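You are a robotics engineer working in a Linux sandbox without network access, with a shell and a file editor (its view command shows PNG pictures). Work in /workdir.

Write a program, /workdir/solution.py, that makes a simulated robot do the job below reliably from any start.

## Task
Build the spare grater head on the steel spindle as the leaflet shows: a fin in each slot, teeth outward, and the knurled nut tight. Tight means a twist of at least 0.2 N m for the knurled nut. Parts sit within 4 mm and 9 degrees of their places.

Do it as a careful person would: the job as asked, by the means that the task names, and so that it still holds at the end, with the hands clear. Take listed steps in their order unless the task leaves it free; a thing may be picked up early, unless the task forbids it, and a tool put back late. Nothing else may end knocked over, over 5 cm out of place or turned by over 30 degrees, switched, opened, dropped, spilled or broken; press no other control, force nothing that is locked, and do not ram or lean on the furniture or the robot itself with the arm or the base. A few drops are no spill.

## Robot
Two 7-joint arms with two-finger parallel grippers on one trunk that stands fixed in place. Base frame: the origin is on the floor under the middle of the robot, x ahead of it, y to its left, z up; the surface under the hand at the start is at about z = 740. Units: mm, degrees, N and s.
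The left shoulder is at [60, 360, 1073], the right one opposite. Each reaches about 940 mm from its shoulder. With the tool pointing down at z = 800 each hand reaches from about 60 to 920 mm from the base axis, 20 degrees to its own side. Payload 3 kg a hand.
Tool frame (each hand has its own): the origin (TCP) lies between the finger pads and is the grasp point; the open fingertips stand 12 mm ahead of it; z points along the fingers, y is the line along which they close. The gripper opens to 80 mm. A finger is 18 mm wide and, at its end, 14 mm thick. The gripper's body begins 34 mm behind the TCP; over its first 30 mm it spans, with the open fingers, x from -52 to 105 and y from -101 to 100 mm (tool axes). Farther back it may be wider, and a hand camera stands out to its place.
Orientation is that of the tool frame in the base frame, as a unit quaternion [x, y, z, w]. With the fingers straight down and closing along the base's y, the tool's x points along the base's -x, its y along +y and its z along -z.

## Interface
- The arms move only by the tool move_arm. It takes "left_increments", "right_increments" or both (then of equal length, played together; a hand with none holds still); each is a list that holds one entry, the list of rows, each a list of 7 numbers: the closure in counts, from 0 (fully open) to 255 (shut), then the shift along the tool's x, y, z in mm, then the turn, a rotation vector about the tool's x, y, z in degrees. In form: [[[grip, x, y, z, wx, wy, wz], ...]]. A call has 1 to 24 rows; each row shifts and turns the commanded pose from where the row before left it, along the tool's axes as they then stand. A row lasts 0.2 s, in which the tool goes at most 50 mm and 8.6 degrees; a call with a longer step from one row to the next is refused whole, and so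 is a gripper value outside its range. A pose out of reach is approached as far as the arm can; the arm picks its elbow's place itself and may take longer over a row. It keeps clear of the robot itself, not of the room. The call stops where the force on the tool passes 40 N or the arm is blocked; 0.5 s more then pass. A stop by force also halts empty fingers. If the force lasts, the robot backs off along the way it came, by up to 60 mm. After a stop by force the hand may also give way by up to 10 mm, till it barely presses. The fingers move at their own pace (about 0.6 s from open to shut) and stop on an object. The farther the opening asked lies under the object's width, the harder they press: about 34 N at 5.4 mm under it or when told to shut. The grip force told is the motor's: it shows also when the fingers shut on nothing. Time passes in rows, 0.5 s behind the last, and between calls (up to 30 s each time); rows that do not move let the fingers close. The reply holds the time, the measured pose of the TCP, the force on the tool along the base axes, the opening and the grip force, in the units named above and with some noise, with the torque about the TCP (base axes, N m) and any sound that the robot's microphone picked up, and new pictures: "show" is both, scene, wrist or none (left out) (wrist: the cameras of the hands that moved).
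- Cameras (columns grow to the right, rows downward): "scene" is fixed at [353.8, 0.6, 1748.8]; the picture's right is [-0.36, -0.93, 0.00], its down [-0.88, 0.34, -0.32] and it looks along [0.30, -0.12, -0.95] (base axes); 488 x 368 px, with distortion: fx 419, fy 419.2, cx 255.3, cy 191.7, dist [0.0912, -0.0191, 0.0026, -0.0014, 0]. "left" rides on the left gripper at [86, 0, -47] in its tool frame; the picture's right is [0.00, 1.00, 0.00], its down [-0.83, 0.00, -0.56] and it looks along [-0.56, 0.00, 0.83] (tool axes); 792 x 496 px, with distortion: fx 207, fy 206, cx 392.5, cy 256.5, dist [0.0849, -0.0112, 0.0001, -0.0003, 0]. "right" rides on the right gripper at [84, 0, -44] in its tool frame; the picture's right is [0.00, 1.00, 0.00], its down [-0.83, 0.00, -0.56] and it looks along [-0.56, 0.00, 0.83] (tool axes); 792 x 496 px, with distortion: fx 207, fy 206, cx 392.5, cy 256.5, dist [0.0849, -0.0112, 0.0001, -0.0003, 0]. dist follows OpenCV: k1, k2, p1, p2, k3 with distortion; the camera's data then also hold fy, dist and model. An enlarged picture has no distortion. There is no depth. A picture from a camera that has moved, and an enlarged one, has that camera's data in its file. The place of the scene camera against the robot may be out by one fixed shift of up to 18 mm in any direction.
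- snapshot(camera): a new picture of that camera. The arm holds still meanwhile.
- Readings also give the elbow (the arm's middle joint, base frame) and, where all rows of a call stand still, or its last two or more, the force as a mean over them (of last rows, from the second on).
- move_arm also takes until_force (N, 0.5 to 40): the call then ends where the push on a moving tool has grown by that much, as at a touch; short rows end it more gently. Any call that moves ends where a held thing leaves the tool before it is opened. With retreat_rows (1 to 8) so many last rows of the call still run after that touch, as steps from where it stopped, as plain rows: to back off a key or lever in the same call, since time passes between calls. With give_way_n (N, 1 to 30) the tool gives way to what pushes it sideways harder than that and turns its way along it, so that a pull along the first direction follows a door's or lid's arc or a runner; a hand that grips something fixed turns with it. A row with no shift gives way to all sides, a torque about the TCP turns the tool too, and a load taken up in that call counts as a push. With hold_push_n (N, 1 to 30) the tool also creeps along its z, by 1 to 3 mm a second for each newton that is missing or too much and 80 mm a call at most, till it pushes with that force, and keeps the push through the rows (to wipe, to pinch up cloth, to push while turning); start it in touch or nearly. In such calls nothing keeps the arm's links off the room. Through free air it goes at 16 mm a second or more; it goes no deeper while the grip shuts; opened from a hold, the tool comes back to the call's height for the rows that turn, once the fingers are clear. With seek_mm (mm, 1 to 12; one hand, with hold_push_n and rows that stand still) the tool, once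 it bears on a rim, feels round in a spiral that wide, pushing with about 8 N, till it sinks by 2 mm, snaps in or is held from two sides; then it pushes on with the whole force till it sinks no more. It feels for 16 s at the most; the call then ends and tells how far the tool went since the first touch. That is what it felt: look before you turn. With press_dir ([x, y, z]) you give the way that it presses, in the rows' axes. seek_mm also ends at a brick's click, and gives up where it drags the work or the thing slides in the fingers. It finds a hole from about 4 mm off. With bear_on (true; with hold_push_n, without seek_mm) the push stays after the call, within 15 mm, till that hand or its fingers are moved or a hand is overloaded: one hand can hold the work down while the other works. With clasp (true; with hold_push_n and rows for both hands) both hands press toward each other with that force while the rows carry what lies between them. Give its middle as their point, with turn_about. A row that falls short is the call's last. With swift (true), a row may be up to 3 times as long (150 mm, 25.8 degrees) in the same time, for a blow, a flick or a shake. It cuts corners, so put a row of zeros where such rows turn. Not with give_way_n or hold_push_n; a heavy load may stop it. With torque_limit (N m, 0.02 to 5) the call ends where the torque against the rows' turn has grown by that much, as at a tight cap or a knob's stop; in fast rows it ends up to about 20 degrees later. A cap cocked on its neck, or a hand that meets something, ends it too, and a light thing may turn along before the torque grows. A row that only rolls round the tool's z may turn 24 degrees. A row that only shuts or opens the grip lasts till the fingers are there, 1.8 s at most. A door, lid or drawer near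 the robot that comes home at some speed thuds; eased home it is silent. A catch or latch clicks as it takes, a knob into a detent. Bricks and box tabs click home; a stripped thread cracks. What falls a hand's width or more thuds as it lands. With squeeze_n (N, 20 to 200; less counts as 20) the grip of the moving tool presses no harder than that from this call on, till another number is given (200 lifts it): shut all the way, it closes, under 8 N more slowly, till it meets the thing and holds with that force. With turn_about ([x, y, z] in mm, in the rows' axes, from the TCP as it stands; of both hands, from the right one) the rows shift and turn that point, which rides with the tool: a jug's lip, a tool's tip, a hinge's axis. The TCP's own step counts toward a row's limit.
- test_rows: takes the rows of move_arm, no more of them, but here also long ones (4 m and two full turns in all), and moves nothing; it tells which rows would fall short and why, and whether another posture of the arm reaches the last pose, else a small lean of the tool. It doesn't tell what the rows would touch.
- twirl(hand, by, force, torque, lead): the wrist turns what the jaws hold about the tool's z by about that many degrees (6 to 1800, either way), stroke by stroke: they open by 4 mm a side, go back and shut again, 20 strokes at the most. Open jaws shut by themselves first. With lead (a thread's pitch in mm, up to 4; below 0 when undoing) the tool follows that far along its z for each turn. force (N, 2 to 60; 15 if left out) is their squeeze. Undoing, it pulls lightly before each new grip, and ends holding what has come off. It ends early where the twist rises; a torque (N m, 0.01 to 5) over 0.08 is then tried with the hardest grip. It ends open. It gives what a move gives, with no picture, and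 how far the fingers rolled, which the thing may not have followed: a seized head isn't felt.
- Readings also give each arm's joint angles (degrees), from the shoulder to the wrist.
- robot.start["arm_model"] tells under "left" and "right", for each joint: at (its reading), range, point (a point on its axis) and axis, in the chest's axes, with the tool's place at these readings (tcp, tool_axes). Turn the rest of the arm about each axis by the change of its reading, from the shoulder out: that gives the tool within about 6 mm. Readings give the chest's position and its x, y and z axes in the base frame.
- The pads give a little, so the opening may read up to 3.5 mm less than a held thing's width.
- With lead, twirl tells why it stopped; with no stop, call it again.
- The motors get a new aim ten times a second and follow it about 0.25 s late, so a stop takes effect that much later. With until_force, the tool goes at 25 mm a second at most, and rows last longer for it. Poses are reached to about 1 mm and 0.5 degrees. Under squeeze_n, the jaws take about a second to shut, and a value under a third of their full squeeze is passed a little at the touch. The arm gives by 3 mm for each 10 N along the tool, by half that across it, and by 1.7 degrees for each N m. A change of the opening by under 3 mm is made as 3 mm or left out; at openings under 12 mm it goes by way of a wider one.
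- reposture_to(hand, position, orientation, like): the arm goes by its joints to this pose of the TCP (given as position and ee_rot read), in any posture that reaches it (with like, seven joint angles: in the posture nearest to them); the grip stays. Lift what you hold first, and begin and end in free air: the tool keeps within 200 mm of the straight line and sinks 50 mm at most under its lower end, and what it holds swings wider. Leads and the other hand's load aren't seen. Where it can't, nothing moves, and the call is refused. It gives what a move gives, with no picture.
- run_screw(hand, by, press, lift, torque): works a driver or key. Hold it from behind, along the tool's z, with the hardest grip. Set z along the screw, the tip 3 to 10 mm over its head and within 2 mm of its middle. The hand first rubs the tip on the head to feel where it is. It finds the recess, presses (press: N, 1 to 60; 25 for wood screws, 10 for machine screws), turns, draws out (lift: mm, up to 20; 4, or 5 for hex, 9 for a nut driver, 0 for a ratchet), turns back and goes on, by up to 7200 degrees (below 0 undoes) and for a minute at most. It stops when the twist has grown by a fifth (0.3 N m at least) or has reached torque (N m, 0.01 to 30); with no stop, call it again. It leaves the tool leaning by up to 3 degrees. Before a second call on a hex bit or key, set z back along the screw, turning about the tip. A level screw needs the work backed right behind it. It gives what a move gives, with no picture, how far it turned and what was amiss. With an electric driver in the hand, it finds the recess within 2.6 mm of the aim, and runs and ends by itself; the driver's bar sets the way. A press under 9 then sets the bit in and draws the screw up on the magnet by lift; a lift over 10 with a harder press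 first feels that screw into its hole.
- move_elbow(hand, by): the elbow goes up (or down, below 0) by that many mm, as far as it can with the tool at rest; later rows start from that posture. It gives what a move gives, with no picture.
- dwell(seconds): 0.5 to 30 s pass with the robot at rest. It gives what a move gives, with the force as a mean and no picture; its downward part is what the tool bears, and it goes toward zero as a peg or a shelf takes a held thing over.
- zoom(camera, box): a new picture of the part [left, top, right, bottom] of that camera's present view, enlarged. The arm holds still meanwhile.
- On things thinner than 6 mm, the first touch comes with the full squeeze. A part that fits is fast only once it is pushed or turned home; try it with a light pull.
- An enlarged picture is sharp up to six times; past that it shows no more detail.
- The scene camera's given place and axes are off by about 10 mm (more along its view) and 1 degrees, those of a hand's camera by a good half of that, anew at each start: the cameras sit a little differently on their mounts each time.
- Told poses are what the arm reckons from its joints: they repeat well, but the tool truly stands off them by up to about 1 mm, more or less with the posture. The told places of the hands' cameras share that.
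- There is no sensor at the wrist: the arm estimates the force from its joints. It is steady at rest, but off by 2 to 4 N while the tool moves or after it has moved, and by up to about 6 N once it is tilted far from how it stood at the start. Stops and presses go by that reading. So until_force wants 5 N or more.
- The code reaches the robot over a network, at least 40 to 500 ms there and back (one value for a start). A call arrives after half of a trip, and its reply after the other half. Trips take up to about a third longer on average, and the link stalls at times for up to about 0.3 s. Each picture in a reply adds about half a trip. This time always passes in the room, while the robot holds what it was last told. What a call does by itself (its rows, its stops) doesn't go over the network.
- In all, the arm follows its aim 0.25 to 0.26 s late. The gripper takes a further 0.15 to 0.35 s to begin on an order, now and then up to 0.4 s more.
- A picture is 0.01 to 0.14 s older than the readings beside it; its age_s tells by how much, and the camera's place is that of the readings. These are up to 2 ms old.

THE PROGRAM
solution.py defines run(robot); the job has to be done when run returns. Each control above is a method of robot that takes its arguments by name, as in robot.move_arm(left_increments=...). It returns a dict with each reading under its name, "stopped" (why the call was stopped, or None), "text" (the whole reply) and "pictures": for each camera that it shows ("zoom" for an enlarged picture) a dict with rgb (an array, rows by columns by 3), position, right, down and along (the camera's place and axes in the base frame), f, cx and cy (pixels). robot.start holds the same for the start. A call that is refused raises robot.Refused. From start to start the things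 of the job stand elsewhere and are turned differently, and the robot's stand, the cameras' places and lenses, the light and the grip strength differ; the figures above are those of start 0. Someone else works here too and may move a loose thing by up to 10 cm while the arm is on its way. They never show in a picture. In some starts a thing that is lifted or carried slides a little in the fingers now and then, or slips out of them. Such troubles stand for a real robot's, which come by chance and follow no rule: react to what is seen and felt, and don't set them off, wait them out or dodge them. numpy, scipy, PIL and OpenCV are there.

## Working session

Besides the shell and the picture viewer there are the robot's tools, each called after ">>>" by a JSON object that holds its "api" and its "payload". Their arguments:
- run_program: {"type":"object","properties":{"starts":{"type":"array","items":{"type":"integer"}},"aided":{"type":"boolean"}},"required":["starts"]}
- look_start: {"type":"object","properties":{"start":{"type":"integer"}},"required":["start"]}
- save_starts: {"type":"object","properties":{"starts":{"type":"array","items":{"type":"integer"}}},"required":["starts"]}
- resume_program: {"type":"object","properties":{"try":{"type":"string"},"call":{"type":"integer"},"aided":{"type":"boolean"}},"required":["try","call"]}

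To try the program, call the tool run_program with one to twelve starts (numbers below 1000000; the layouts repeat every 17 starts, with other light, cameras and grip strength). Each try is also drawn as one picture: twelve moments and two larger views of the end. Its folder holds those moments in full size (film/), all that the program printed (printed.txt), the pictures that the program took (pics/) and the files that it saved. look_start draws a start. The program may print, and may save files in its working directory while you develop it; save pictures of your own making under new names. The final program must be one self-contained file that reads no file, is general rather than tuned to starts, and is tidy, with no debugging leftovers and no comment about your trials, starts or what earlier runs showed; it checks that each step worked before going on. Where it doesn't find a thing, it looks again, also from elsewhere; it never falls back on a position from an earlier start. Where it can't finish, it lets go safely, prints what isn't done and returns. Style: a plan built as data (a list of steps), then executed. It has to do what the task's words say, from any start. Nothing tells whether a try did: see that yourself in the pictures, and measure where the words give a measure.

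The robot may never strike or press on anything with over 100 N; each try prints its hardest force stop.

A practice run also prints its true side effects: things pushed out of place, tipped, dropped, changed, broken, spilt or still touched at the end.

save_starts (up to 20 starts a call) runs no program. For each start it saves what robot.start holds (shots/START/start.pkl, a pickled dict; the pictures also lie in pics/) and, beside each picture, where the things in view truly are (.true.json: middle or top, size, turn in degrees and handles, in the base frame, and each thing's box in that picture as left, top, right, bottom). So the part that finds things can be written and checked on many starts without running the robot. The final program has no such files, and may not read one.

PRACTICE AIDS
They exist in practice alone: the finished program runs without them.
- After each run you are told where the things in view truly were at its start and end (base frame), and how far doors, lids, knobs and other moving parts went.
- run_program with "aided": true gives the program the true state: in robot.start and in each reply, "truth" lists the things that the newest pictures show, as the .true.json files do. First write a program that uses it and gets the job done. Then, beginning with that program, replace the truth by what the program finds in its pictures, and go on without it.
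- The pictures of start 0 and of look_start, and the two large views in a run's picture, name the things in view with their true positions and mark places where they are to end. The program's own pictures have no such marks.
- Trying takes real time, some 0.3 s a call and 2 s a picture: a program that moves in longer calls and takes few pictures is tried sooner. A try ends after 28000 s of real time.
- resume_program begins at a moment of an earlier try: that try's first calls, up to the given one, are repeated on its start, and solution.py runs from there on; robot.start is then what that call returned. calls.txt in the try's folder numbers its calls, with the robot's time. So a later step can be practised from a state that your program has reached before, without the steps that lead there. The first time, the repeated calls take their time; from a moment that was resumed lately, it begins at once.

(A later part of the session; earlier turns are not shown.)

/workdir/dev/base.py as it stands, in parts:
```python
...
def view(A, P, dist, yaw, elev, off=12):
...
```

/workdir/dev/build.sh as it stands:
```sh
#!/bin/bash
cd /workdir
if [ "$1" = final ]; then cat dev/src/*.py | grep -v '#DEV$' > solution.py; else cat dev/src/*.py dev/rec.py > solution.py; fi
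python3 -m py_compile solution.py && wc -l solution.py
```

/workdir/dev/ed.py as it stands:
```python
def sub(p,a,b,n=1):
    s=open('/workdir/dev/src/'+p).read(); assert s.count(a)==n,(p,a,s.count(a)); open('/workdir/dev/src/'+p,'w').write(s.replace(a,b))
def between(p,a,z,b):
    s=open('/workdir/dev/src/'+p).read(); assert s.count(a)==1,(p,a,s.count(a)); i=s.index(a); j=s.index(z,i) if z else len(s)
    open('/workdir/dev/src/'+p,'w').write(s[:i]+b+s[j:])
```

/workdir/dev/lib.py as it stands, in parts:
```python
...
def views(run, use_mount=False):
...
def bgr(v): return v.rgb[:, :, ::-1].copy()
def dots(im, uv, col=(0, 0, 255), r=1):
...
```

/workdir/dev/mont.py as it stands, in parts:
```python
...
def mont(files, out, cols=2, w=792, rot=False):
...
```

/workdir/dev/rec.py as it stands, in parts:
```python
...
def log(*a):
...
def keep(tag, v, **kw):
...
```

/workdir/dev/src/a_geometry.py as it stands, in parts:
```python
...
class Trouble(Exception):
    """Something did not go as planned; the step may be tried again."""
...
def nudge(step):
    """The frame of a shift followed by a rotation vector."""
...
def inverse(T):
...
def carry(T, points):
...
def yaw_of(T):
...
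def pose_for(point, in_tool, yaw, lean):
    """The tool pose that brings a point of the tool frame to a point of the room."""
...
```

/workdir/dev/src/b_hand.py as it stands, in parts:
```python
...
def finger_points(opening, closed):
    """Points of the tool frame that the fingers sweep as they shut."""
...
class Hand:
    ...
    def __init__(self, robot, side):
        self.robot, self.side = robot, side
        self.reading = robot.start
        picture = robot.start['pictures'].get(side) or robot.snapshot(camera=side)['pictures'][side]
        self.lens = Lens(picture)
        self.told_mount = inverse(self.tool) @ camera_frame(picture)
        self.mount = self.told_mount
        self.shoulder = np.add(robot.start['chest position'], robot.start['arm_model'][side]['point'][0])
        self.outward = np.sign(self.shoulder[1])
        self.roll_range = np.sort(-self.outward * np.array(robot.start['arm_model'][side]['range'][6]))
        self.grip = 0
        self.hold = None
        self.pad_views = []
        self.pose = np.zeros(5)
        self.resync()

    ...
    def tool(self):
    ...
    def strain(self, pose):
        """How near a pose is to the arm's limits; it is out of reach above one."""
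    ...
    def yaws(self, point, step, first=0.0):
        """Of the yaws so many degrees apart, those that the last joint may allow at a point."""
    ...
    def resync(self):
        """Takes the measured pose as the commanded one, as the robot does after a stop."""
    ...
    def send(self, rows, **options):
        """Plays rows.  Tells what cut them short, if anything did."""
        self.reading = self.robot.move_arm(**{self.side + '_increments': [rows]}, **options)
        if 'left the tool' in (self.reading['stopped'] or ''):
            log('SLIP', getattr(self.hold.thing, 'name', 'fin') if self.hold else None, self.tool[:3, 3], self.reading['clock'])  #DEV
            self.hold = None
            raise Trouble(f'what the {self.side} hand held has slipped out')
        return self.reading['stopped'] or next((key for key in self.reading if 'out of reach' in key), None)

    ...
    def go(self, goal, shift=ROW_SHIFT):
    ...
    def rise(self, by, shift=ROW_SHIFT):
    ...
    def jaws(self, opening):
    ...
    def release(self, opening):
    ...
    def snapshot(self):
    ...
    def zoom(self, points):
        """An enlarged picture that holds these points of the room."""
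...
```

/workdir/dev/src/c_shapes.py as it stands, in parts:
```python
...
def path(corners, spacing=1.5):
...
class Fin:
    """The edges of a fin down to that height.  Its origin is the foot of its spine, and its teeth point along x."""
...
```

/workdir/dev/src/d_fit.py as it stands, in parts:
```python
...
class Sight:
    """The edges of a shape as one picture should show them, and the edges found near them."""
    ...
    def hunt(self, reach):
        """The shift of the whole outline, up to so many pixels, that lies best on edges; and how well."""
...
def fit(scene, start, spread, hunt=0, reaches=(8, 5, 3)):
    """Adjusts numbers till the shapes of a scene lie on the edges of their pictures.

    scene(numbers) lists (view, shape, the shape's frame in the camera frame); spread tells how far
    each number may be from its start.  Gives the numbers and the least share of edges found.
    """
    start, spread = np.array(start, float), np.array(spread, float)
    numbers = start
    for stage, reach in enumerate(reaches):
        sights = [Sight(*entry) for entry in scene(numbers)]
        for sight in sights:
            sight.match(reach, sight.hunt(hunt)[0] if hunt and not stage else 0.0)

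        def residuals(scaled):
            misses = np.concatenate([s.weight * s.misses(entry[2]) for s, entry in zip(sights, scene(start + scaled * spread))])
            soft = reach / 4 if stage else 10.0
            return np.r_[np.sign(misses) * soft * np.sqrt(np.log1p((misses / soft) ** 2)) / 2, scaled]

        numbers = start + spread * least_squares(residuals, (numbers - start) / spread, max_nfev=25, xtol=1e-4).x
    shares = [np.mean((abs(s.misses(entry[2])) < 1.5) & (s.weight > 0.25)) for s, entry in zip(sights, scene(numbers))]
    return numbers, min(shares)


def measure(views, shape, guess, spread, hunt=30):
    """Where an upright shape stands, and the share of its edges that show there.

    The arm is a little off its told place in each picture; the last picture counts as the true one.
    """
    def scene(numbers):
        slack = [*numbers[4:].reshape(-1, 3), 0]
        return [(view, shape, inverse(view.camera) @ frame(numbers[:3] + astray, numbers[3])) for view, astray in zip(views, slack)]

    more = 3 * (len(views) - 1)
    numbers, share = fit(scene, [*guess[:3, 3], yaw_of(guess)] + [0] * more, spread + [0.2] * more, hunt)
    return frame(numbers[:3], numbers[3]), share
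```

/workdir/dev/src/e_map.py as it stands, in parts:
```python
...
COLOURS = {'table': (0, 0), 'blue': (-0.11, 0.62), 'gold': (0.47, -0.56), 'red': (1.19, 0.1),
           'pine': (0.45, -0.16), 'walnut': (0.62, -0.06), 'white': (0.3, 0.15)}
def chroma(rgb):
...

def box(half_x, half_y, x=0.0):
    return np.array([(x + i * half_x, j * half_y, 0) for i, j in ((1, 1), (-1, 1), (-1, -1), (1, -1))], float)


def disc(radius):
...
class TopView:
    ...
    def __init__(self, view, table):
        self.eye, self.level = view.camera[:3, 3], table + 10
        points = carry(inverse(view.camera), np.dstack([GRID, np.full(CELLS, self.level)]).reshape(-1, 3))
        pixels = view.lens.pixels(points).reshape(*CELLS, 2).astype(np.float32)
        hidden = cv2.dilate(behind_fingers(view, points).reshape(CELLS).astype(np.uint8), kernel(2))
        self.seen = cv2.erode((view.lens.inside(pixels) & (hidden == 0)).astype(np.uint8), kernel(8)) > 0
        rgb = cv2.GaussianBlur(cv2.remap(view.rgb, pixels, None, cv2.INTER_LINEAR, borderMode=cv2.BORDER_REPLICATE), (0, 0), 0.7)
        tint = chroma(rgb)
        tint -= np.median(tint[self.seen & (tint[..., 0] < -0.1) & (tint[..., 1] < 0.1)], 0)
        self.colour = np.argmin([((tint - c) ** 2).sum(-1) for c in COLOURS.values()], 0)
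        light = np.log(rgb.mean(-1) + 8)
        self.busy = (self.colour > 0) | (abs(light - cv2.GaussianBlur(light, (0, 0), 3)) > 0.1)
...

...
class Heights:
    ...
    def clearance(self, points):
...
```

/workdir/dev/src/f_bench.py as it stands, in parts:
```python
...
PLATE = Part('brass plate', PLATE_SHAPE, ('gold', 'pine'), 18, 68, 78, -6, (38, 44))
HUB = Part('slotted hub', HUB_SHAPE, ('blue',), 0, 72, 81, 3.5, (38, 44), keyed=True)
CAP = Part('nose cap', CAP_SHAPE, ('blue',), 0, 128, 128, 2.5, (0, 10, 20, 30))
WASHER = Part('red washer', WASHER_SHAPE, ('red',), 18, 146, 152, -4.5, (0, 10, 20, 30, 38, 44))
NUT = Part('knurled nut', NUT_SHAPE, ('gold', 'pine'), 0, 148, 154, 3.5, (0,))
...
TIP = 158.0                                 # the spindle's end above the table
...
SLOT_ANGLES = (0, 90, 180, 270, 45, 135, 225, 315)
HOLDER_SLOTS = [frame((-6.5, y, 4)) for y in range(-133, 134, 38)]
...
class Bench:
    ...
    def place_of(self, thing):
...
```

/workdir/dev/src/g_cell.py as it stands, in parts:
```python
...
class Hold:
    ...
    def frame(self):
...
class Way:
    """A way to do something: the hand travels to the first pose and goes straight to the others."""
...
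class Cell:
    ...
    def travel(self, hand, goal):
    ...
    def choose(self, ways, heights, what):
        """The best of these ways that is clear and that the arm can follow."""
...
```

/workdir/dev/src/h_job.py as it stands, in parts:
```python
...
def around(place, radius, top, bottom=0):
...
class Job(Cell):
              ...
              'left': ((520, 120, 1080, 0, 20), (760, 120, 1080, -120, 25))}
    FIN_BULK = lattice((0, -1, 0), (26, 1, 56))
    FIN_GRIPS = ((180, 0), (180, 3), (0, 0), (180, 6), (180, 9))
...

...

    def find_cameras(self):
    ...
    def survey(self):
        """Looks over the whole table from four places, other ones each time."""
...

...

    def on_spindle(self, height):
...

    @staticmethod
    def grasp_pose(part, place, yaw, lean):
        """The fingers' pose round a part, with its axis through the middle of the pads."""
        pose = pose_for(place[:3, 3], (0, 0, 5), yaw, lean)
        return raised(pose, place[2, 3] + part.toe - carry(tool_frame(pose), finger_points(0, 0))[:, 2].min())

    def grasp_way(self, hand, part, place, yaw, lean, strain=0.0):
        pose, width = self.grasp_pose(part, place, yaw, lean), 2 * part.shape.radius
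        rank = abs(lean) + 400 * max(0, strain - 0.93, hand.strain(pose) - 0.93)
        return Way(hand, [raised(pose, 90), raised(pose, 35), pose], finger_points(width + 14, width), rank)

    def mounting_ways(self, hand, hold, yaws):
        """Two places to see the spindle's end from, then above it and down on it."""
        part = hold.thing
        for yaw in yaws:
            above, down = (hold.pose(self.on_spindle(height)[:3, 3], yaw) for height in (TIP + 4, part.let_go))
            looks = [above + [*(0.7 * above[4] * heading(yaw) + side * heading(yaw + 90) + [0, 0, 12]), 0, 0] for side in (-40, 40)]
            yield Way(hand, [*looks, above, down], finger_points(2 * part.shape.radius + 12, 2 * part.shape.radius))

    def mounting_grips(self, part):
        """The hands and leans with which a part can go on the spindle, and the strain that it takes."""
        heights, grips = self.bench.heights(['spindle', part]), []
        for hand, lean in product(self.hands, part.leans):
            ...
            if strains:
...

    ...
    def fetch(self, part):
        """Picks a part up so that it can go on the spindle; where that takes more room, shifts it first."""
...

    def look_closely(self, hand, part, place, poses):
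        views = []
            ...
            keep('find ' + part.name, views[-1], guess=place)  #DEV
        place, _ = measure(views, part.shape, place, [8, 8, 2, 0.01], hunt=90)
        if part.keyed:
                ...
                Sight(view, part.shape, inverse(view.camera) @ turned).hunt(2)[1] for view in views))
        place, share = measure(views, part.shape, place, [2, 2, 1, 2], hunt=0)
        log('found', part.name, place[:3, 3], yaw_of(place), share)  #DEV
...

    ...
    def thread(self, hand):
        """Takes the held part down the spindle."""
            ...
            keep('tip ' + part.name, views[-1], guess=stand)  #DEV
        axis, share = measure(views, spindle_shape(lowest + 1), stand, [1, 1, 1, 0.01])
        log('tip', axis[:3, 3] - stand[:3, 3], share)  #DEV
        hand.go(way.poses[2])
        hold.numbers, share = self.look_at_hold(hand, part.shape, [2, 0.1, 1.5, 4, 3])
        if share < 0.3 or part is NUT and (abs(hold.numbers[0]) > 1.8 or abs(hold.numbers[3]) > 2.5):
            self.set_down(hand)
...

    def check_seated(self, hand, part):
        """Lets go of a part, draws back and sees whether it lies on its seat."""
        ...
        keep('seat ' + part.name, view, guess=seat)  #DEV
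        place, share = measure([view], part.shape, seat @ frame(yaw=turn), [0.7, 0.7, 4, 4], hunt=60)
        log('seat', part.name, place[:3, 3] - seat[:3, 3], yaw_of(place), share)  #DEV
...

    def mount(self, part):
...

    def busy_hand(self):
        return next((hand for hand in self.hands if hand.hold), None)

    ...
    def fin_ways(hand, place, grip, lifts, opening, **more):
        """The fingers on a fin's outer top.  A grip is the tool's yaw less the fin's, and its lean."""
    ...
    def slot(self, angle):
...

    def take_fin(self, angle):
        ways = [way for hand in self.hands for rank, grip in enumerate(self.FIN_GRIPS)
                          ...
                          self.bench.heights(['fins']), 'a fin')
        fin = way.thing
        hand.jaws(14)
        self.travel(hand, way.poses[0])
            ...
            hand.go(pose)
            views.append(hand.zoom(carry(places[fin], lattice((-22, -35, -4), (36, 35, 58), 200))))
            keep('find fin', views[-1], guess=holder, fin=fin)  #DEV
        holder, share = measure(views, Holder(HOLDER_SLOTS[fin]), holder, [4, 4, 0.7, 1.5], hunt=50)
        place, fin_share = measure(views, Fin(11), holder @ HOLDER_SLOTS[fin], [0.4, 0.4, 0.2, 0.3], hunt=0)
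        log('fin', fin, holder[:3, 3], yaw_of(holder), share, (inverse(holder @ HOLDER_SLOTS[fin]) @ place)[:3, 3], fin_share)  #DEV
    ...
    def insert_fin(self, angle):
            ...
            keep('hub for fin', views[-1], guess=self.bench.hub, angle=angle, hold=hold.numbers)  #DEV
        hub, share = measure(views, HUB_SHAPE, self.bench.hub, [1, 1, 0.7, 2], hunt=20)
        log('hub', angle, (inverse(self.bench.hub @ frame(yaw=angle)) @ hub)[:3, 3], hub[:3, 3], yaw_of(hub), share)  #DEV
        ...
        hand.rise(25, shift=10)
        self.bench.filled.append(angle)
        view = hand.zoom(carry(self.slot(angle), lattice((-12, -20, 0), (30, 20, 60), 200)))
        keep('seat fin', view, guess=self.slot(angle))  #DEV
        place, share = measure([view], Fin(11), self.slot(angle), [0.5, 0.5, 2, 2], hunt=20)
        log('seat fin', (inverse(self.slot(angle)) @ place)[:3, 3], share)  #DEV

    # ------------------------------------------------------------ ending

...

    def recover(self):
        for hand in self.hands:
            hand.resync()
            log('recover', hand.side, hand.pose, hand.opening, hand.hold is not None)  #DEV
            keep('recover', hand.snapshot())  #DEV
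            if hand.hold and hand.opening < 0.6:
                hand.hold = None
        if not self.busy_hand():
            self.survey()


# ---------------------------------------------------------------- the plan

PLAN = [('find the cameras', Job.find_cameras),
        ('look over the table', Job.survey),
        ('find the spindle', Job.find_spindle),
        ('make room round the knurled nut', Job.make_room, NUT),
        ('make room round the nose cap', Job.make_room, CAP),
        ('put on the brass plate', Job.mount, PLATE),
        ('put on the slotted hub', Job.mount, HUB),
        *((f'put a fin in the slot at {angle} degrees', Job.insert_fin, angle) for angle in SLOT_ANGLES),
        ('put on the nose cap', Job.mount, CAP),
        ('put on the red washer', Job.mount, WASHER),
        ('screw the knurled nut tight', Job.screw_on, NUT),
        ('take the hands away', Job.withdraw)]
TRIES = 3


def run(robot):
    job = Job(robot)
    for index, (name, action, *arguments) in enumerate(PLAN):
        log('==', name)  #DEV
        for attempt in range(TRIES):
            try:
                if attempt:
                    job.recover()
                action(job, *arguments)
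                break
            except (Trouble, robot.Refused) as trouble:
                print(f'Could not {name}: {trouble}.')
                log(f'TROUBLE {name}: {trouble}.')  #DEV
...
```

```bash
cd /workdir/dev; python3 - <<'E'
from ed import *
between('d_fit.py','def measure(',None,'''def measure(views, shape, guess, spread, hunt=30):
    """Where a shape is, and the share of its edges that show there.

    The spread is that of a nudge of the guess.  The arm is a little off its told place in each
    picture; the last picture counts as the true one.
    """
    def scene(numbers):
        place, slack = guess @ nudge(numbers), [*numbers[6:].reshape(-1, 3), np.zeros(3)]
        return [(view, shape, inverse(view.camera) @ frame(astray) @ place) for view, astray in zip(views, slack)]

    spread = spread + [0.2] * 3 * (len(views) - 1)
    numbers, share = fit(scene, np.zeros(len(spread)), spread, hunt)
    return guess @ nudge(numbers), share


''')
sub('d_fit.py',"""    numbers = start
    for stage""","""    numbers, strayed = start, np.zeros(len(start))
    for stage""")
sub('d_fit.py',"""        numbers = start + spread * least_squares(residuals, (numbers - start) / spread, max_nfev=25, xtol=1e-4).x
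""","""        strayed = least_squares(residuals, strayed, max_nfev=25, xtol=1e-4).x
        numbers = start + spread * strayed
""")
sub('h_job.py',"[8, 8, 2, 0.01], hunt=90","[8, 8, 2, 0, 0, 0], hunt=90")
sub('h_job.py',"[2, 2, 1, 2], hunt=0","[2, 2, 1, 0, 0, 2], hunt=0")
sub('h_job.py',"stand, [1, 1, 1, 0.01])","stand, [1.5, 1.5, 1, 0, 0, 0])")
sub('h_job.py',"[0.7, 0.7, 4, 4], hunt=60","[0.7, 0.7, 4, 0, 0, 4], hunt=60")
sub('h_job.py',"[4, 4, 0.7, 1.5], hunt=50","[4, 4, 0.7, 0, 0, 1.5], hunt=50")
sub('h_job.py',"[0.4, 0.4, 0.2, 0.3], hunt=0","[0.4, 0.4, 0.2, 0, 0, 0.3], hunt=0")
sub('h_job.py',"[1, 1, 0.7, 2], hunt=20","[1, 1, 0.7, 0, 0, 2], hunt=20")
sub('h_job.py',"[0.5, 0.5, 2, 2], hunt=20","[0.5, 0.5, 2, 3, 0, 2], hunt=20")
E
cd ..; cat > dev/t20.py <<'E'
from lib import *
ims=[]
for run in sys.argv[1:]:
    V,H,T=views('runs/'+run,True); o=run
    for v in [v for v in V if v.tag=='seat fin']:
        g=v.rec['guess']
        def one(g):
            return max((measure([v],Fin(11),g@nudge([0,0,0,t,0,0]),[0.5,0.5,1,1.5,0,2],hunt=8) for t in (-3,0,3)),key=lambda e:e[1])
        p,sh=one(g); d=inverse(g)@p
        _,sh2=one(g@frame((0,5,0)))
        o+=' | %.2f (%.2f) z%.1f t%.1f'%(sh,sh2,d[2,3],np.degrees(d[2,1]))
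        if sh<0.55: ims.append(dots(bgr(v),Sight(v,Fin(11),inverse(v.camera)@p).pixels))
    print(o)
if ims: mont(ims[:6],'tmp/m.png',3,520)
E
export OMP_NUM_THREADS=1; python3 dev/t20.py 024_start3 024_start16 022_start12 022_start13 022_start14 022_start15 022_start16
```

```text
024_start3 | 0.30 (0.41) z0.9 t-0.2 | 0.31 (0.59) z-0.8 t1.2 | 0.35 (0.50) z0.2 t-1.0 | 0.45 (0.38) z-0.6 t-0.4 | 0.41 (0.40) z1.1 t-1.2 | 0.36 (0.45) z0.9 t-0.5 | 0.85 (0.55) z0.3 t-0.1
024_start16 | 0.99 (0.20) z-0.3 t0.2 | 0.97 (0.40) z0.3 t0.6 | 0.56 (0.51) z0.3 t-0.2 | 0.23 (0.43) z-0.1 t-2.9 | 0.85 (0.27) z-0.2 t2.4 | 0.39 (0.44) z0.4 t-0.2 | 0.46 (0.52) z0.3 t0.1
022_start12 | 0.84 (0.43) z0.2 t0.1 | 0.84 (0.45) z0.2 t-3.5 | 0.96 (0.48) z0.1 t0.0 | 0.95 (0.48) z-0.2 t0.0 | 0.89 (0.44) z0.6 t-3.7 | 0.92 (0.51) z0.4 t-0.1 | 0.96 (0.34) z-0.6 t-0.1 | 0.88 (0.63) z-0.5 t-2.8
022_start13 | 0.85 (0.43) z0.4 t-2.3 | 0.87 (0.47) z0.7 t-0.0 | 0.85 (0.31) z0.1 t0.1 | 0.99 (0.33) z-0.2 t1.0 | 0.95 (0.50) z0.1 t-4.2 | 0.67 (0.43) z0.2 t0.4 | 0.97 (0.33) z-0.6 t-0.1 | 0.83 (0.62) z-0.2 t3.9
022_start14 | 0.88 (0.29) z-1.3 t-0.1 | 0.92 (0.51) z0.3 t-0.1 | 0.88 (0.17) z0.1 t-0.0 | 0.88 (0.39) z-0.4 t-0.0 | 0.96 (0.40) z0.2 t-0.2 | 0.76 (0.44) z-0.1 t-3.2 | 0.91 (0.46) z-0.5 t-0.3 | 0.79 (0.28) z-0.2 t3.6
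022_start15 | 0.90 (0.48) z0.6 t-0.5 | 0.82 (0.33) z1.0 t4.5 | 0.97 (0.40) z0.2 t2.7 | 0.73 (0.40) z-0.1 t-0.2 | 1.00 (0.52) z0.1 t-0.1 | 0.97 (0.49) z0.1 t-0.3 | 0.90 (0.49) z0.0 t-0.1 | 0.83 (0.35) z0.7 t3.5
022_start16 | 0.97 (0.17) z-0.0 t0.5 | 0.94 (0.25) z0.3 t0.3 | 0.94 (0.42) z0.1 t-0.1 | 0.84 (0.49) z-0.0 t3.9 | 0.99 (0.34) z-0.1 t0.2 | 0.92 (0.40) z-0.6 t0.0 | 0.85 (0.52) z-0.3 t3.6 | 0.93 (0.43) z0.1 t1.8
```

View /workdir/tmp/m.png

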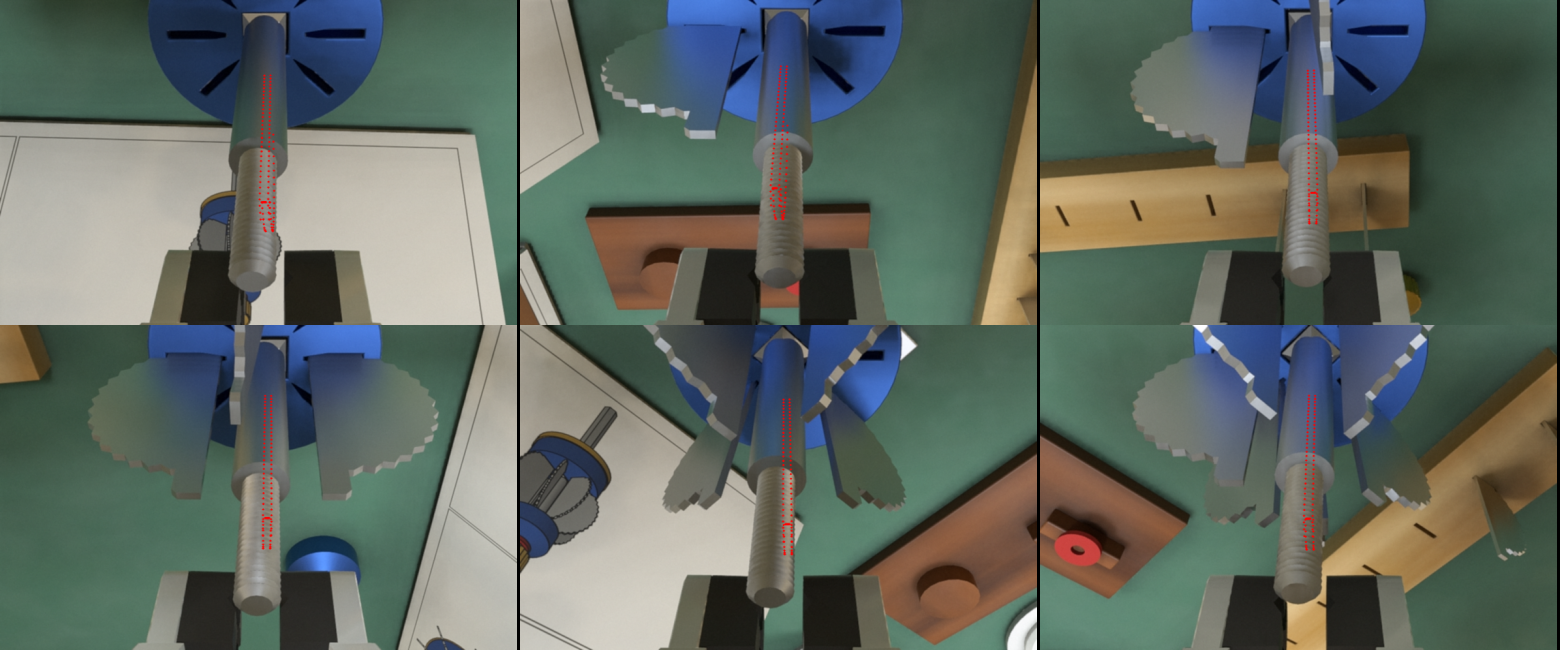

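```bash
cd /workdir; cat dev/x_drop.py; python3 - <<'E'
import sys; sys.path.insert(0,'dev')
from lib import *
ims=[]
for r in ('019_start16','019_start7'):
    V,H,T=views('runs/'+r,True)
    print([(v.tag,v.hand.side[0]) for v in V[-8:]])
    ims+= [bgr(v) for v in V if v.tag=='survey'][-2:]
mont(ims,'tmp/m.png',2,790)
E
```

```text
def _run(robot):
    job = Job(robot); job.find_cameras(); job.survey(); job.find_spindle()
    job.bench.hub = job.on_spindle(72)
    rng = np.random.default_rng(int(job.bench.places['holder'][0, 3] * 100))
    for k, angle in enumerate(SLOT_ANGLES):
        try:
            hand = job.take_fin(angle); hold = hand.hold; job.bench.fins.remove(hold.thing)
            slot = job.slot(angle)
            goal = hold.pose(carry(slot, (0, 0, 50)), min(hand.yaws(slot[:3, 3], 360, yaw_of(slot) - hold.numbers[4])))
            poses = []
            last = hand.pose
            for p in job.route(hand, goal):
                span = p - last; n = int(np.ceil(max(np.linalg.norm(span[:3]) / 45, np.linalg.norm(span[3:]) / 8, 1)))
                poses += list(np.linspace(last, p, n + 1)[1:]); last = p
            cut = 0 if k % 4 == 0 else int(rng.integers(1, min(20, max(2, len(poses) - 5))))
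            poses = poses[:cut + 4]
            rows = hand.rows([tool_frame(p) for p in poses])
            for r in rows[cut:]: r[0] = 240
            hand.hold = None
            hand.send(rows); hand.resync(); hand.grip = 240
            robot.dwell(seconds=3)
            log('DROP', hold.thing, cut, poses[cut], hand.reading.get('heard'))
            hand.rise(40)
        except Trouble as t:
            log('T', t); [h.resync() for h in job.hands]; [setattr(h, 'hold', None) for h in job.hands]
    job.withdraw()
    job.survey()
    seen = {}
    for r in REC[-4:]:
        for t in r['truth'] or []:
            if t['name'] == 'toothed fin': seen[tuple(t['centre'])] = t
    for t in seen.values(): log('FIN', t['centre'], t['yaw'], t['tilt'], t['foot_top_z'])
[('find fin', 'r'), ('find fin', 'r'), ('find fin', 'r'), ('find fin', 'r'), ('survey', 'l'), ('survey', 'l'), ('survey', 'r'), ('survey', 'r')]
[('find fin', 'r'), ('find fin', 'r'), ('find fin', 'r'), ('find fin', 'r'), ('survey', 'l'), ('survey', 'l'), ('survey', 'r'), ('survey', 'r')]
```

View /workdir/tmp/m.png

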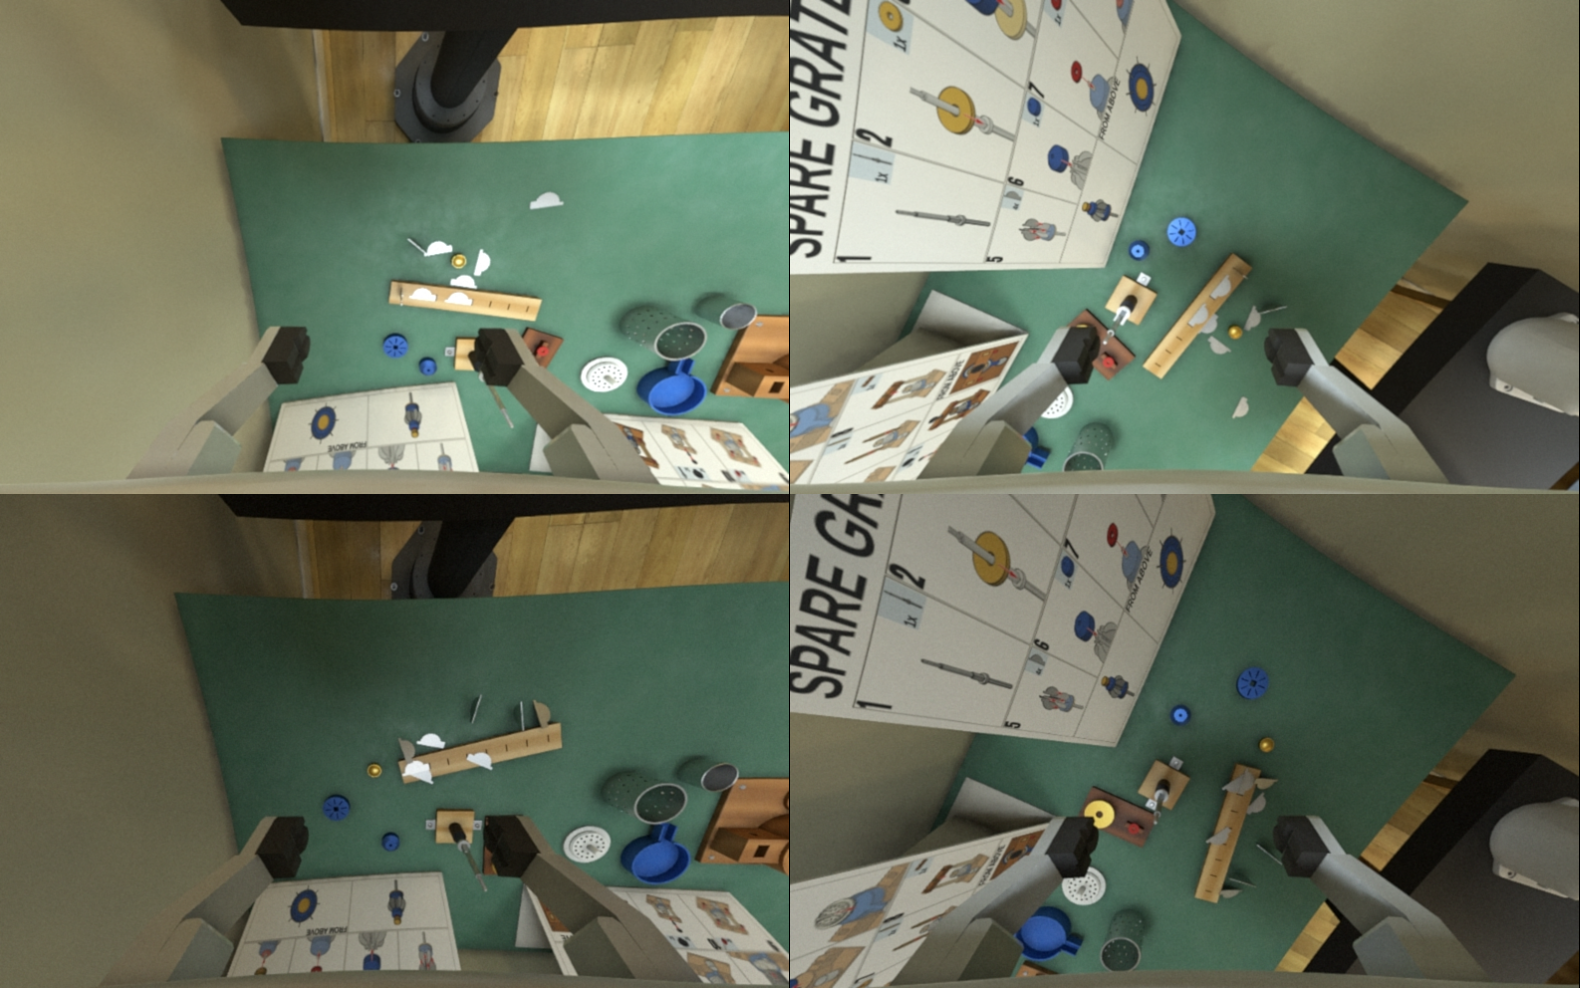

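```bash
cd /workdir/dev; python3 - <<'E'
from ed import *
# --- colours
sub('e_map.py',"""        tint -= np.median(tint[self.seen & (tint[..., 0] < -0.1) & (tint[..., 1] < 0.1)], 0)
        self.colour = np.argmin([((tint - c) ** 2).sum(-1) for c in COLOURS.values()], 0)
""","""        view.hand.table_tint = np.median(tint[self.seen & (tint[..., 0] < -0.1) & (tint[..., 1] < 0.1)], 0)
        self.colour = np.argmin([((tint - view.hand.table_tint - c) ** 2).sum(-1) for c in COLOURS.values()], 0)
""")
sub('e_map.py',"""def box(half_x""","""def colours_at(view, points):
    pixels = view.pixels(points).astype(np.float32)
    return cv2.remap(view.rgb, pixels.reshape(-1, points.shape[-2], 2), None, cv2.INTER_LINEAR, borderMode=cv2.BORDER_REPLICATE)


def part_colour(view, points):
    \"\"\"Which of the parts' colours these points show.\"\"\"
    tint = np.median(chroma(colours_at(view, points)[0]), 0) - view.hand.table_tint
    return min(('blue', 'gold', 'red'), key=lambda name: np.linalg.norm(tint - COLOURS[name]))


def box(half_x""")
sub('b_hand.py',"""        self.pad_views = []
""","""        self.pad_views = []
        self.table_tint = None
""")
sub('b_hand.py',"""        if 'left the tool' in (self.reading['stopped'] or ''):
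""","""        if 'left the tool' in (self.reading['stopped'] or '') or self.hold and self.opening < 0.4:
""")
# --- round parts
between('h_job.py','    def look_closely(','    @staticmethod\n    def shut_on','''    @staticmethod
    def recognise(views, part, guess, spread, hunt):
        place, _ = measure(views, part.shape, guess, spread + [0, 0, 0], hunt)
        if part.keyed:
            place = max((place @ frame(yaw=turn) for turn in range(0, 90, 2)), key=lambda turned: sum(
                Sight(view, part.shape, inverse(view.camera) @ turned).hunt(2)[1] for view in views))
        place, share = measure(views, part.shape, place, [2, 2, 2, 0, 0, 2], hunt=0)
        return place, share * (part_colour(views[-1], carry(place, disc(0.7 * part.shape.radius) + [0, 0, part.shape.height])) == part.colours[0])

    def look_closely(self, hand, part, place, poses):
        views = []
        for pose in poses:
            hand.go(pose)
            views.append(hand.zoom(around(place, part.shape.radius + 10, part.shape.height + 5, -5)))
            keep('find ' + part.name, views[-1], guess=place)  #DEV
        place, share = self.recognise(views, part, place, [8, 8, 2], hunt=90)
        log('found', part.name, place[:3, 3], yaw_of(place), share)  #DEV
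        if share < 0.45:
            raise Trouble(f'the {part.name} is not where it was')
        return place

''')
between('h_job.py','    def check_seated(','    def busy_hand','''    def look_down(self, radius, height):
        """A picture from straight above the spindle, of a ring of this radius at this height."""
        eye = self.on_spindle(TIP + 100)[:3, 3]
        poses = [(hand, pose_for(eye, hand.mount[:3, 3], yaw, lean)) for hand in self.hands for lean in (0, 12) for yaw in hand.yaws(eye, 20)]
        way = self.choose([Way(hand, [pose], finger_points(80, 0), np.linalg.norm((pose - hand.pose) * [1, 1, 1, 3, 3]) + 4000 * max(0, hand.strain(pose) - 0.93))
                           for hand, pose in poses], self.bench.heights(), 'a view of the spindle')
        self.travel(way.hand, way.poses[0])
        return way.hand.zoom(carry(self.on_spindle(height), disc(radius)))

    def is_seated(self, part):
        """Sees whether a part lies on its seat.  Notes its place if it is on the spindle at all."""
        view = self.look_down(part.shape.radius + 12, part.seat + part.shape.height + 8)
        keep('seat ' + part.name, view, guess=self.on_spindle(part.seat))  #DEV
        for height in np.arange(part.seat, min(part.seat + 30, TIP + 1), 5):
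            place, share = self.recognise([view], part, self.on_spindle(height), [1, 1, 3], hunt=30)
            above = place[2, 3] - self.bench.table - part.seat
            log('seat', part.name, place[:3, 3] - self.on_spindle(part.seat)[:3, 3], yaw_of(place), share)  #DEV
            if share > 0.5 and above > -4:
                self.bench.places[part] = place
                return above < 3.5
        return False

    def let_go(self, hand):
        hand.release(2 * hand.hold.thing.shape.radius + 10)
        hand.rise(20, shift=10)

    def put_on(self, part):
        hand = self.busy_hand() or self.fetch(part)
        self.thread(hand)
        self.let_go(hand)

    def screw_on(self, part):
        hand = self.busy_hand() or self.fetch(part)
        self.thread(hand)
        hand.hold = None
        for _ in range(8):
            hand.reading = self.robot.twirl(hand=hand.side, by=1800, lead=1.0, torque=0.3, force=15)
            log('twirl', hand.tool[:3, 3], hand.opening, hand.reading['text'].split('chest axes')[-1][50:])  #DEV
            self.tight = any(words in hand.reading['text'] for words in ('rose to the torque', 'too hard'))
            if self.tight:
                break
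        hand.resync()
        hand.jaws(2 * part.shape.radius + 14)
        hand.rise(20, shift=10)

    def is_tight(self, part):
        return self.is_seated(part) and self.tight

    def is_on(self, part):
        if not (self.is_tight if part is NUT else self.is_seated)(part):
            return False
        place = self.bench.places.pop(part)
        self.bench.mounted.append(part)
        if part is HUB:
            self.bench.hub = place @ frame(yaw=-90 * round(yaw_of(place) / 90))
        return True

''')
sub('h_job.py',"""        log('tip', axis[:3, 3] - stand[:3, 3], share)  #DEV
""","""        log('tip', axis[:3, 3] - stand[:3, 3], share)  #DEV
        if share < 0.3:
            raise Trouble("the spindle's end is not where it was")
""")
between('h_job.py','    def take_fin(','        fin = way.thing\n','''    def holder_ways(self, hand, grip):
        places = {fin: self.bench.place_of('holder') @ HOLDER_SLOTS[fin] for fin in self.bench.fins}
        return [way for fin, place in places.items()
                for way in self.fin_ways(hand, place, grip, (75, 25, 0), 14, thing=fin, rank=-hand.outward * place[1, 3])]

    def take_fin(self, angle):
        heights = self.bench.heights(['fins'])
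        ways = [way for hand in self.hands for rank, grip in enumerate(self.FIN_GRIPS)
                if any(self.clearance(way, heights) for way in self.holder_ways(hand, grip))
                for way in self.fin_ways(hand, self.slot(angle), grip, (50, 0), 8, rank=rank + (hand.side == 'left') / 2, thing=grip)]
        way = self.choose(ways, self.bench.heights(['spindle']), 'the slot')
        hand, grip = way.hand, way.thing
        way = self.choose(self.holder_ways(hand, grip), heights, 'a fin')
        holder = self.bench.place_of('holder')
''')
sub('h_job.py',"carry(places[fin], lattice","carry(holder @ HOLDER_SLOTS[fin], lattice")
between('h_job.py',"        self.bench.filled.append(angle)\n",'    # ------------------------------------------------------------ ending','''
    def is_filled(self, angle):
        """Sees whether a fin stands in a slot, which shows as a dark stripe while it is empty."""
        view = self.look_down(44, 100)
        keep('seat fin', view, guess=self.bench.hub, angle=angle)  #DEV
        across, along = np.meshgrid(np.arange(-4, 4.1, 0.2), np.arange(15, 22.1, 0.5), indexing='ij')
        points = carry(self.bench.hub @ frame(yaw=angle), np.dstack([along, across, np.full(along.shape, 14)]))
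        profile = colours_at(view, points).max(2).mean(1)
        darkest = np.convolve(profile, np.full(8, 1 / 8), 'valid').min() / np.percentile(profile, 80)
        log('seat fin', darkest)  #DEV
        if darkest < 0.0:
            return False
        self.bench.filled.append(angle)
        return True

''')
between('h_job.py','    def recover(self)',None,'''    def recover(self):
        for hand in self.hands:
            hand.resync()
            log('recover', hand.side, hand.pose, hand.opening, hand.hold is not None)  #DEV
            keep('recover', hand.snapshot())  #DEV
        if not self.busy_hand() and self.bench.surveys:
            self.survey()

    def carry_out(self, step):
        """Does a step till its check says that it worked.  Tells whether it did."""
        for attempt in range(TRIES):
            try:
                if attempt:
                    self.recover()
                    if step.check and not self.busy_hand() and step.check(self, *step.arguments):
                        return True
                step.action(self, *step.arguments)
                if not step.check or step.check(self, *step.arguments):
                    return True
                raise Trouble('the check did not show it done')
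            except (Trouble, self.robot.Refused) as trouble:
                print(f'Could not {step.name}: {trouble}.')
                log(f'TROUBLE {step.name}: {trouble}.')  #DEV
        return False


# ---------------------------------------------------------------- the plan

@dataclass
class Step:
    name: str
    action: object
    check: object = None        # the actions without one raise Trouble where they fail
    arguments: tuple = ()


PLAN = [Step('find the cameras', Job.find_cameras),
        Step('look over the table', Job.survey),
        Step('find the spindle', Job.find_spindle),
        Step('make room round the knurled nut', Job.make_room, None, (NUT,)),
        Step('make room round the nose cap', Job.make_room, None, (CAP,)),
        Step('put on the brass plate', Job.put_on, Job.is_on, (PLATE,)),
        Step('put on the slotted hub', Job.put_on, Job.is_on, (HUB,)),
        *(Step(f'put a fin in the slot at {angle} degrees', Job.insert_fin, Job.is_filled, (angle,)) for angle in SLOT_ANGLES),
        Step('put on the nose cap', Job.put_on, Job.is_on, (CAP,)),
        Step('put on the red washer', Job.put_on, Job.is_on, (WASHER,)),
        Step('screw the knurled nut tight', Job.screw_on, Job.is_on, (NUT,)),
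        Step('take the hands away', Job.withdraw)]
TRIES = 3


def run(robot):
    job = Job(robot)
    for index, step in enumerate(PLAN):
        log('==', step.name)  #DEV
        if not job.carry_out(step):
            print('Not done:', '; '.join(left.name for left in PLAN[index:]))
            return
    print('The grater head is built.')
''')
sub('h_job.py',"    FIN_BULK =","    tight = False\n    FIN_BULK =")
sub('h_job.py',"                    if step.check and not self.busy_hand() and step.check(self, *step.arguments):","                    if step.check and step.action is not Job.insert_fin and not self.busy_hand() and step.check(self, *step.arguments):")
E
cd ..; dev/build.sh
```

```text
1480 solution.py
```

>>> {"api": "run_program", "payload": {"starts": [20,33], "aided": true}}

```text
start 20: the program ran to its end; ended at 1041 s after 674 calls; force stops 0; side effects: none; picture: runs/025_start20/film.png
truly, at the start (base frame, mm): brass back plate middle [803.0, 87.0, 760.0], turned 1.0 degrees; slotted hub middle [719.0, -345.0, 747.0], turned 164.0 degrees; toothed fin middle [587.0, 144.0, 772.0], turned -175.0 degrees; toothed fin middle [591.0, 106.0, 772.0], turned -175.0 degrees; toothed fin middle [594.0, 68.0, 772.0], turned -175.0 degrees; toothed fin middle [597.0, 30.0, 772.0], turned -175.0 degrees; toothed fin middle [600.0, -7.0, 772.0], turned -175.0 degrees; toothed fin middle [603.0, -45.0, 772.0], turned -175.0 degrees; toothed fin middle [606.0, -83.0, 772.0], turned -175.0 degrees; toothed fin middle [609.0, -121.0, 772.0], turned -175.0 degrees; nose cap middle [761.0, -260.0, 749.0], turned 164.0 degrees; fibre washer middle [728.0, 85.0, 759.0], turned 1.0 degrees; knurled nut middle [529.0, -141.0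, 750.0], turned -130.0 degrees; perforated sleeve middle [645.0, 235.0, 769.0], turned 0.0 degrees; fin holder middle [605.0, 12.0, 747.0], turned -85.0 degrees; steel cup middle [605.0, 345.0, 757.0], turned 0.0 degrees
truly, at the end (base frame, mm): brass back plate middle [735.0, -95.0, 810.0], turned -31.0 degrees; slotted hub middle [735.0, -95.0, 819.0], turned 172.0 degrees; toothed fin middle [738.0, -72.0, 844.0], turned 82.0 degrees; toothed fin middle [751.0, -113.0, 844.0], turned -53.0 degrees; toothed fin middle [715.0, -108.0, 844.0], turned -143.0 degrees; toothed fin middle [720.0, -78.0, 844.0], turned 127.0 degrees; toothed fin middle [752.0, -80.0, 844.0], turned 37.0 degrees; toothed fin middle [730.0, -118.0, 844.0], turned -98.0 degrees; toothed fin middle [712.0, -92.0, 844.0], turned 172.0 degrees; toothed fin middle [758.0, -96.0, 844.0], turned -8.0 degrees; nose cap middle [735.0, -95.0, 877.0], turned -167.0 degrees; fibre washer middle [735.0, -95.0, 887.0], turned -62.0 degrees; knurled nut middle [735.0, -95.0, 898.0], turned -60.0 degrees; steel cup middle [605.0, 345.0, 757.0], turned 0.0 degrees; perforated sleeve middle [645.0, 235.0, 769.0], turned 0.0 degrees
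The grater head is built.

start 33: the program ran to its end; ended at 1578 s after 949 calls; force stops 0; side effects: none; picture: runs/025_start33/film.png
truly, at the start (base frame, mm): brass back plate middle [831.0, 70.0, 760.0], turned -18.0 degrees; slotted hub middle [767.0, -222.0, 747.0], turned 175.0 degrees; toothed fin middle [658.0, 53.0, 772.0], turned 174.0 degrees; toothed fin middle [654.0, 15.0, 772.0], turned 174.0 degrees; toothed fin middle [650.0, -22.0, 772.0], turned 174.0 degrees; toothed fin middle [646.0, -60.0, 772.0], turned 174.0 degrees; toothed fin middle [642.0, -98.0, 772.0], turned 174.0 degrees; toothed fin middle [637.0, -136.0, 772.0], turned 174.0 degrees; toothed fin middle [633.0, -173.0, 772.0], turned 174.0 degrees; toothed fin middle [629.0, -211.0, 772.0], turned 174.0 degrees; nose cap middle [822.0, -146.0, 749.0], turned 66.0 degrees; fibre washer middle [760.0, 93.0, 759.0], turned -18.0 degrees; knurled nut middle [562.0, -97.0, 750.0], turned 38.0 degrees; perforated sleeve middle [695.0, 285.0, 769.0], turned 0.0 degrees; steel spindle middle [785.0, -45.0, 825.0], turned -90.0 degrees; washer rest middle [798.0, 81.0, 749.0], turned -108.0 degrees
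truly, at the end (base frame, mm): brass back plate middle [785.0, -45.0, 810.0], turned -21.0 degrees; slotted hub middle [785.0, -45.0, 819.0], turned 169.0 degrees; toothed fin middle [800.0, -63.0, 844.0], turned -56.0 degrees; toothed fin middle [767.0, -58.0, 844.0], turned -146.0 degrees; toothed fin middle [773.0, -26.0, 844.0], turned 124.0 degrees; toothed fin middle [803.0, -30.0, 844.0], turned 34.0 degrees; toothed fin middle [781.0, -68.0, 844.0], turned -101.0 degrees; toothed fin middle [763.0, -41.0, 844.0], turned 169.0 degrees; toothed fin middle [791.0, -23.0, 844.0], turned 79.0 degrees; toothed fin middle [807.0, -51.0, 844.0], turned -11.0 degrees; nose cap middle [785.0, -45.0, 877.0], turned 115.0 degrees; fibre washer middle [785.0, -45.0, 887.0], turned -40.0 degrees; knurled nut middle [785.0, -45.0, 898.0], turned -97.0 degrees; steel cup middle [655.0, 395.0, 757.0], turned 0.0 degrees; perforated sleeve middle [695.0, 285.0, 769.0], turned 0.0 degrees
The grater head is built.
```

```bash
cd /workdir; python3 dev/sum.py 025 | grep -v "seat? put a fin"; grep -hE "^seat|^tip" runs/025_start*/log.txt | cut -c1-70 | paste - - - 
```

```text
## 025_start20 lifts 13 downs 13 cpu 35.09
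   seat? put on the brass plate seat brass plate [0.83 0.76 2.23] 0.14 0.94
tip [-0.2   0.88  1.27] 0.78	seat brass plate [0.83 0.76 2.23] 0.14 0.94	tip [ 0.65 -1.13  0.37] 0.81
seat slotted hub [ 0.69 -1.98  1.68] 0.12 0.84	seat fin 0.57	seat fin 0.63
seat fin 0.57	seat fin 0.44	seat fin 0.57
seat fin 0.41	seat fin 0.45	seat fin 0.63
tip [ 0.4  -1.07 -0.15] 0.60	seat nose cap [ 1.1  -1.31 -0.19] 0.14 0.94	tip [-0.52  0.45  0.03] 0.53
seat red washer [0.09 1.27 1.75] 0.14 0.85	tip [ 0.28 -0.92 -0.33] 0.56	seat knurled nut [ 0.5  -1.13  1.43] 0.14 0.81
tip [ 0.25 -0.03  1.11] 0.71	seat brass plate [1.15 0.27 2.43] 0.04 0.87	tip [-1.01 -0.61  1.07] 0.79
seat slotted hub [ 0.01 -1.47  2.62] -0.11 0.89	seat fin 0.62	seat fin 0.54
seat fin 0.54	seat fin 0.87	seat fin 0.66
seat fin 0.69	seat fin 0.74	seat fin 0.58
tip [ 0.   -1.43  0.91] 0.72	seat nose cap [-0.04 -2.27  1.42] 0.04 0.96	tip [0.94 0.57 1.63] 0.73
seat red washer [1.45 0.74 2.21] 0.04 0.84	tip [-0.6   0.08  0.59] 0.56	seat knurled nut [ 0.04 -1.89 -2.05] 0.04 0.52Traceback (most recent call last):
  File "/workdir/dev/sum.py", line 13, in <module>
    if l.startswith('seat') and (float(l.split()[-1])<0.4 or abs(float(re.search(r'\[(.*?)\]',l)[1].split()[2]))>2): print('   seat?',step,l)
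                                                                       ~~~~~~~~~~~~~~~~~~~~~~~~~^^^
TypeError: 'NoneType' object is not subscriptable
```

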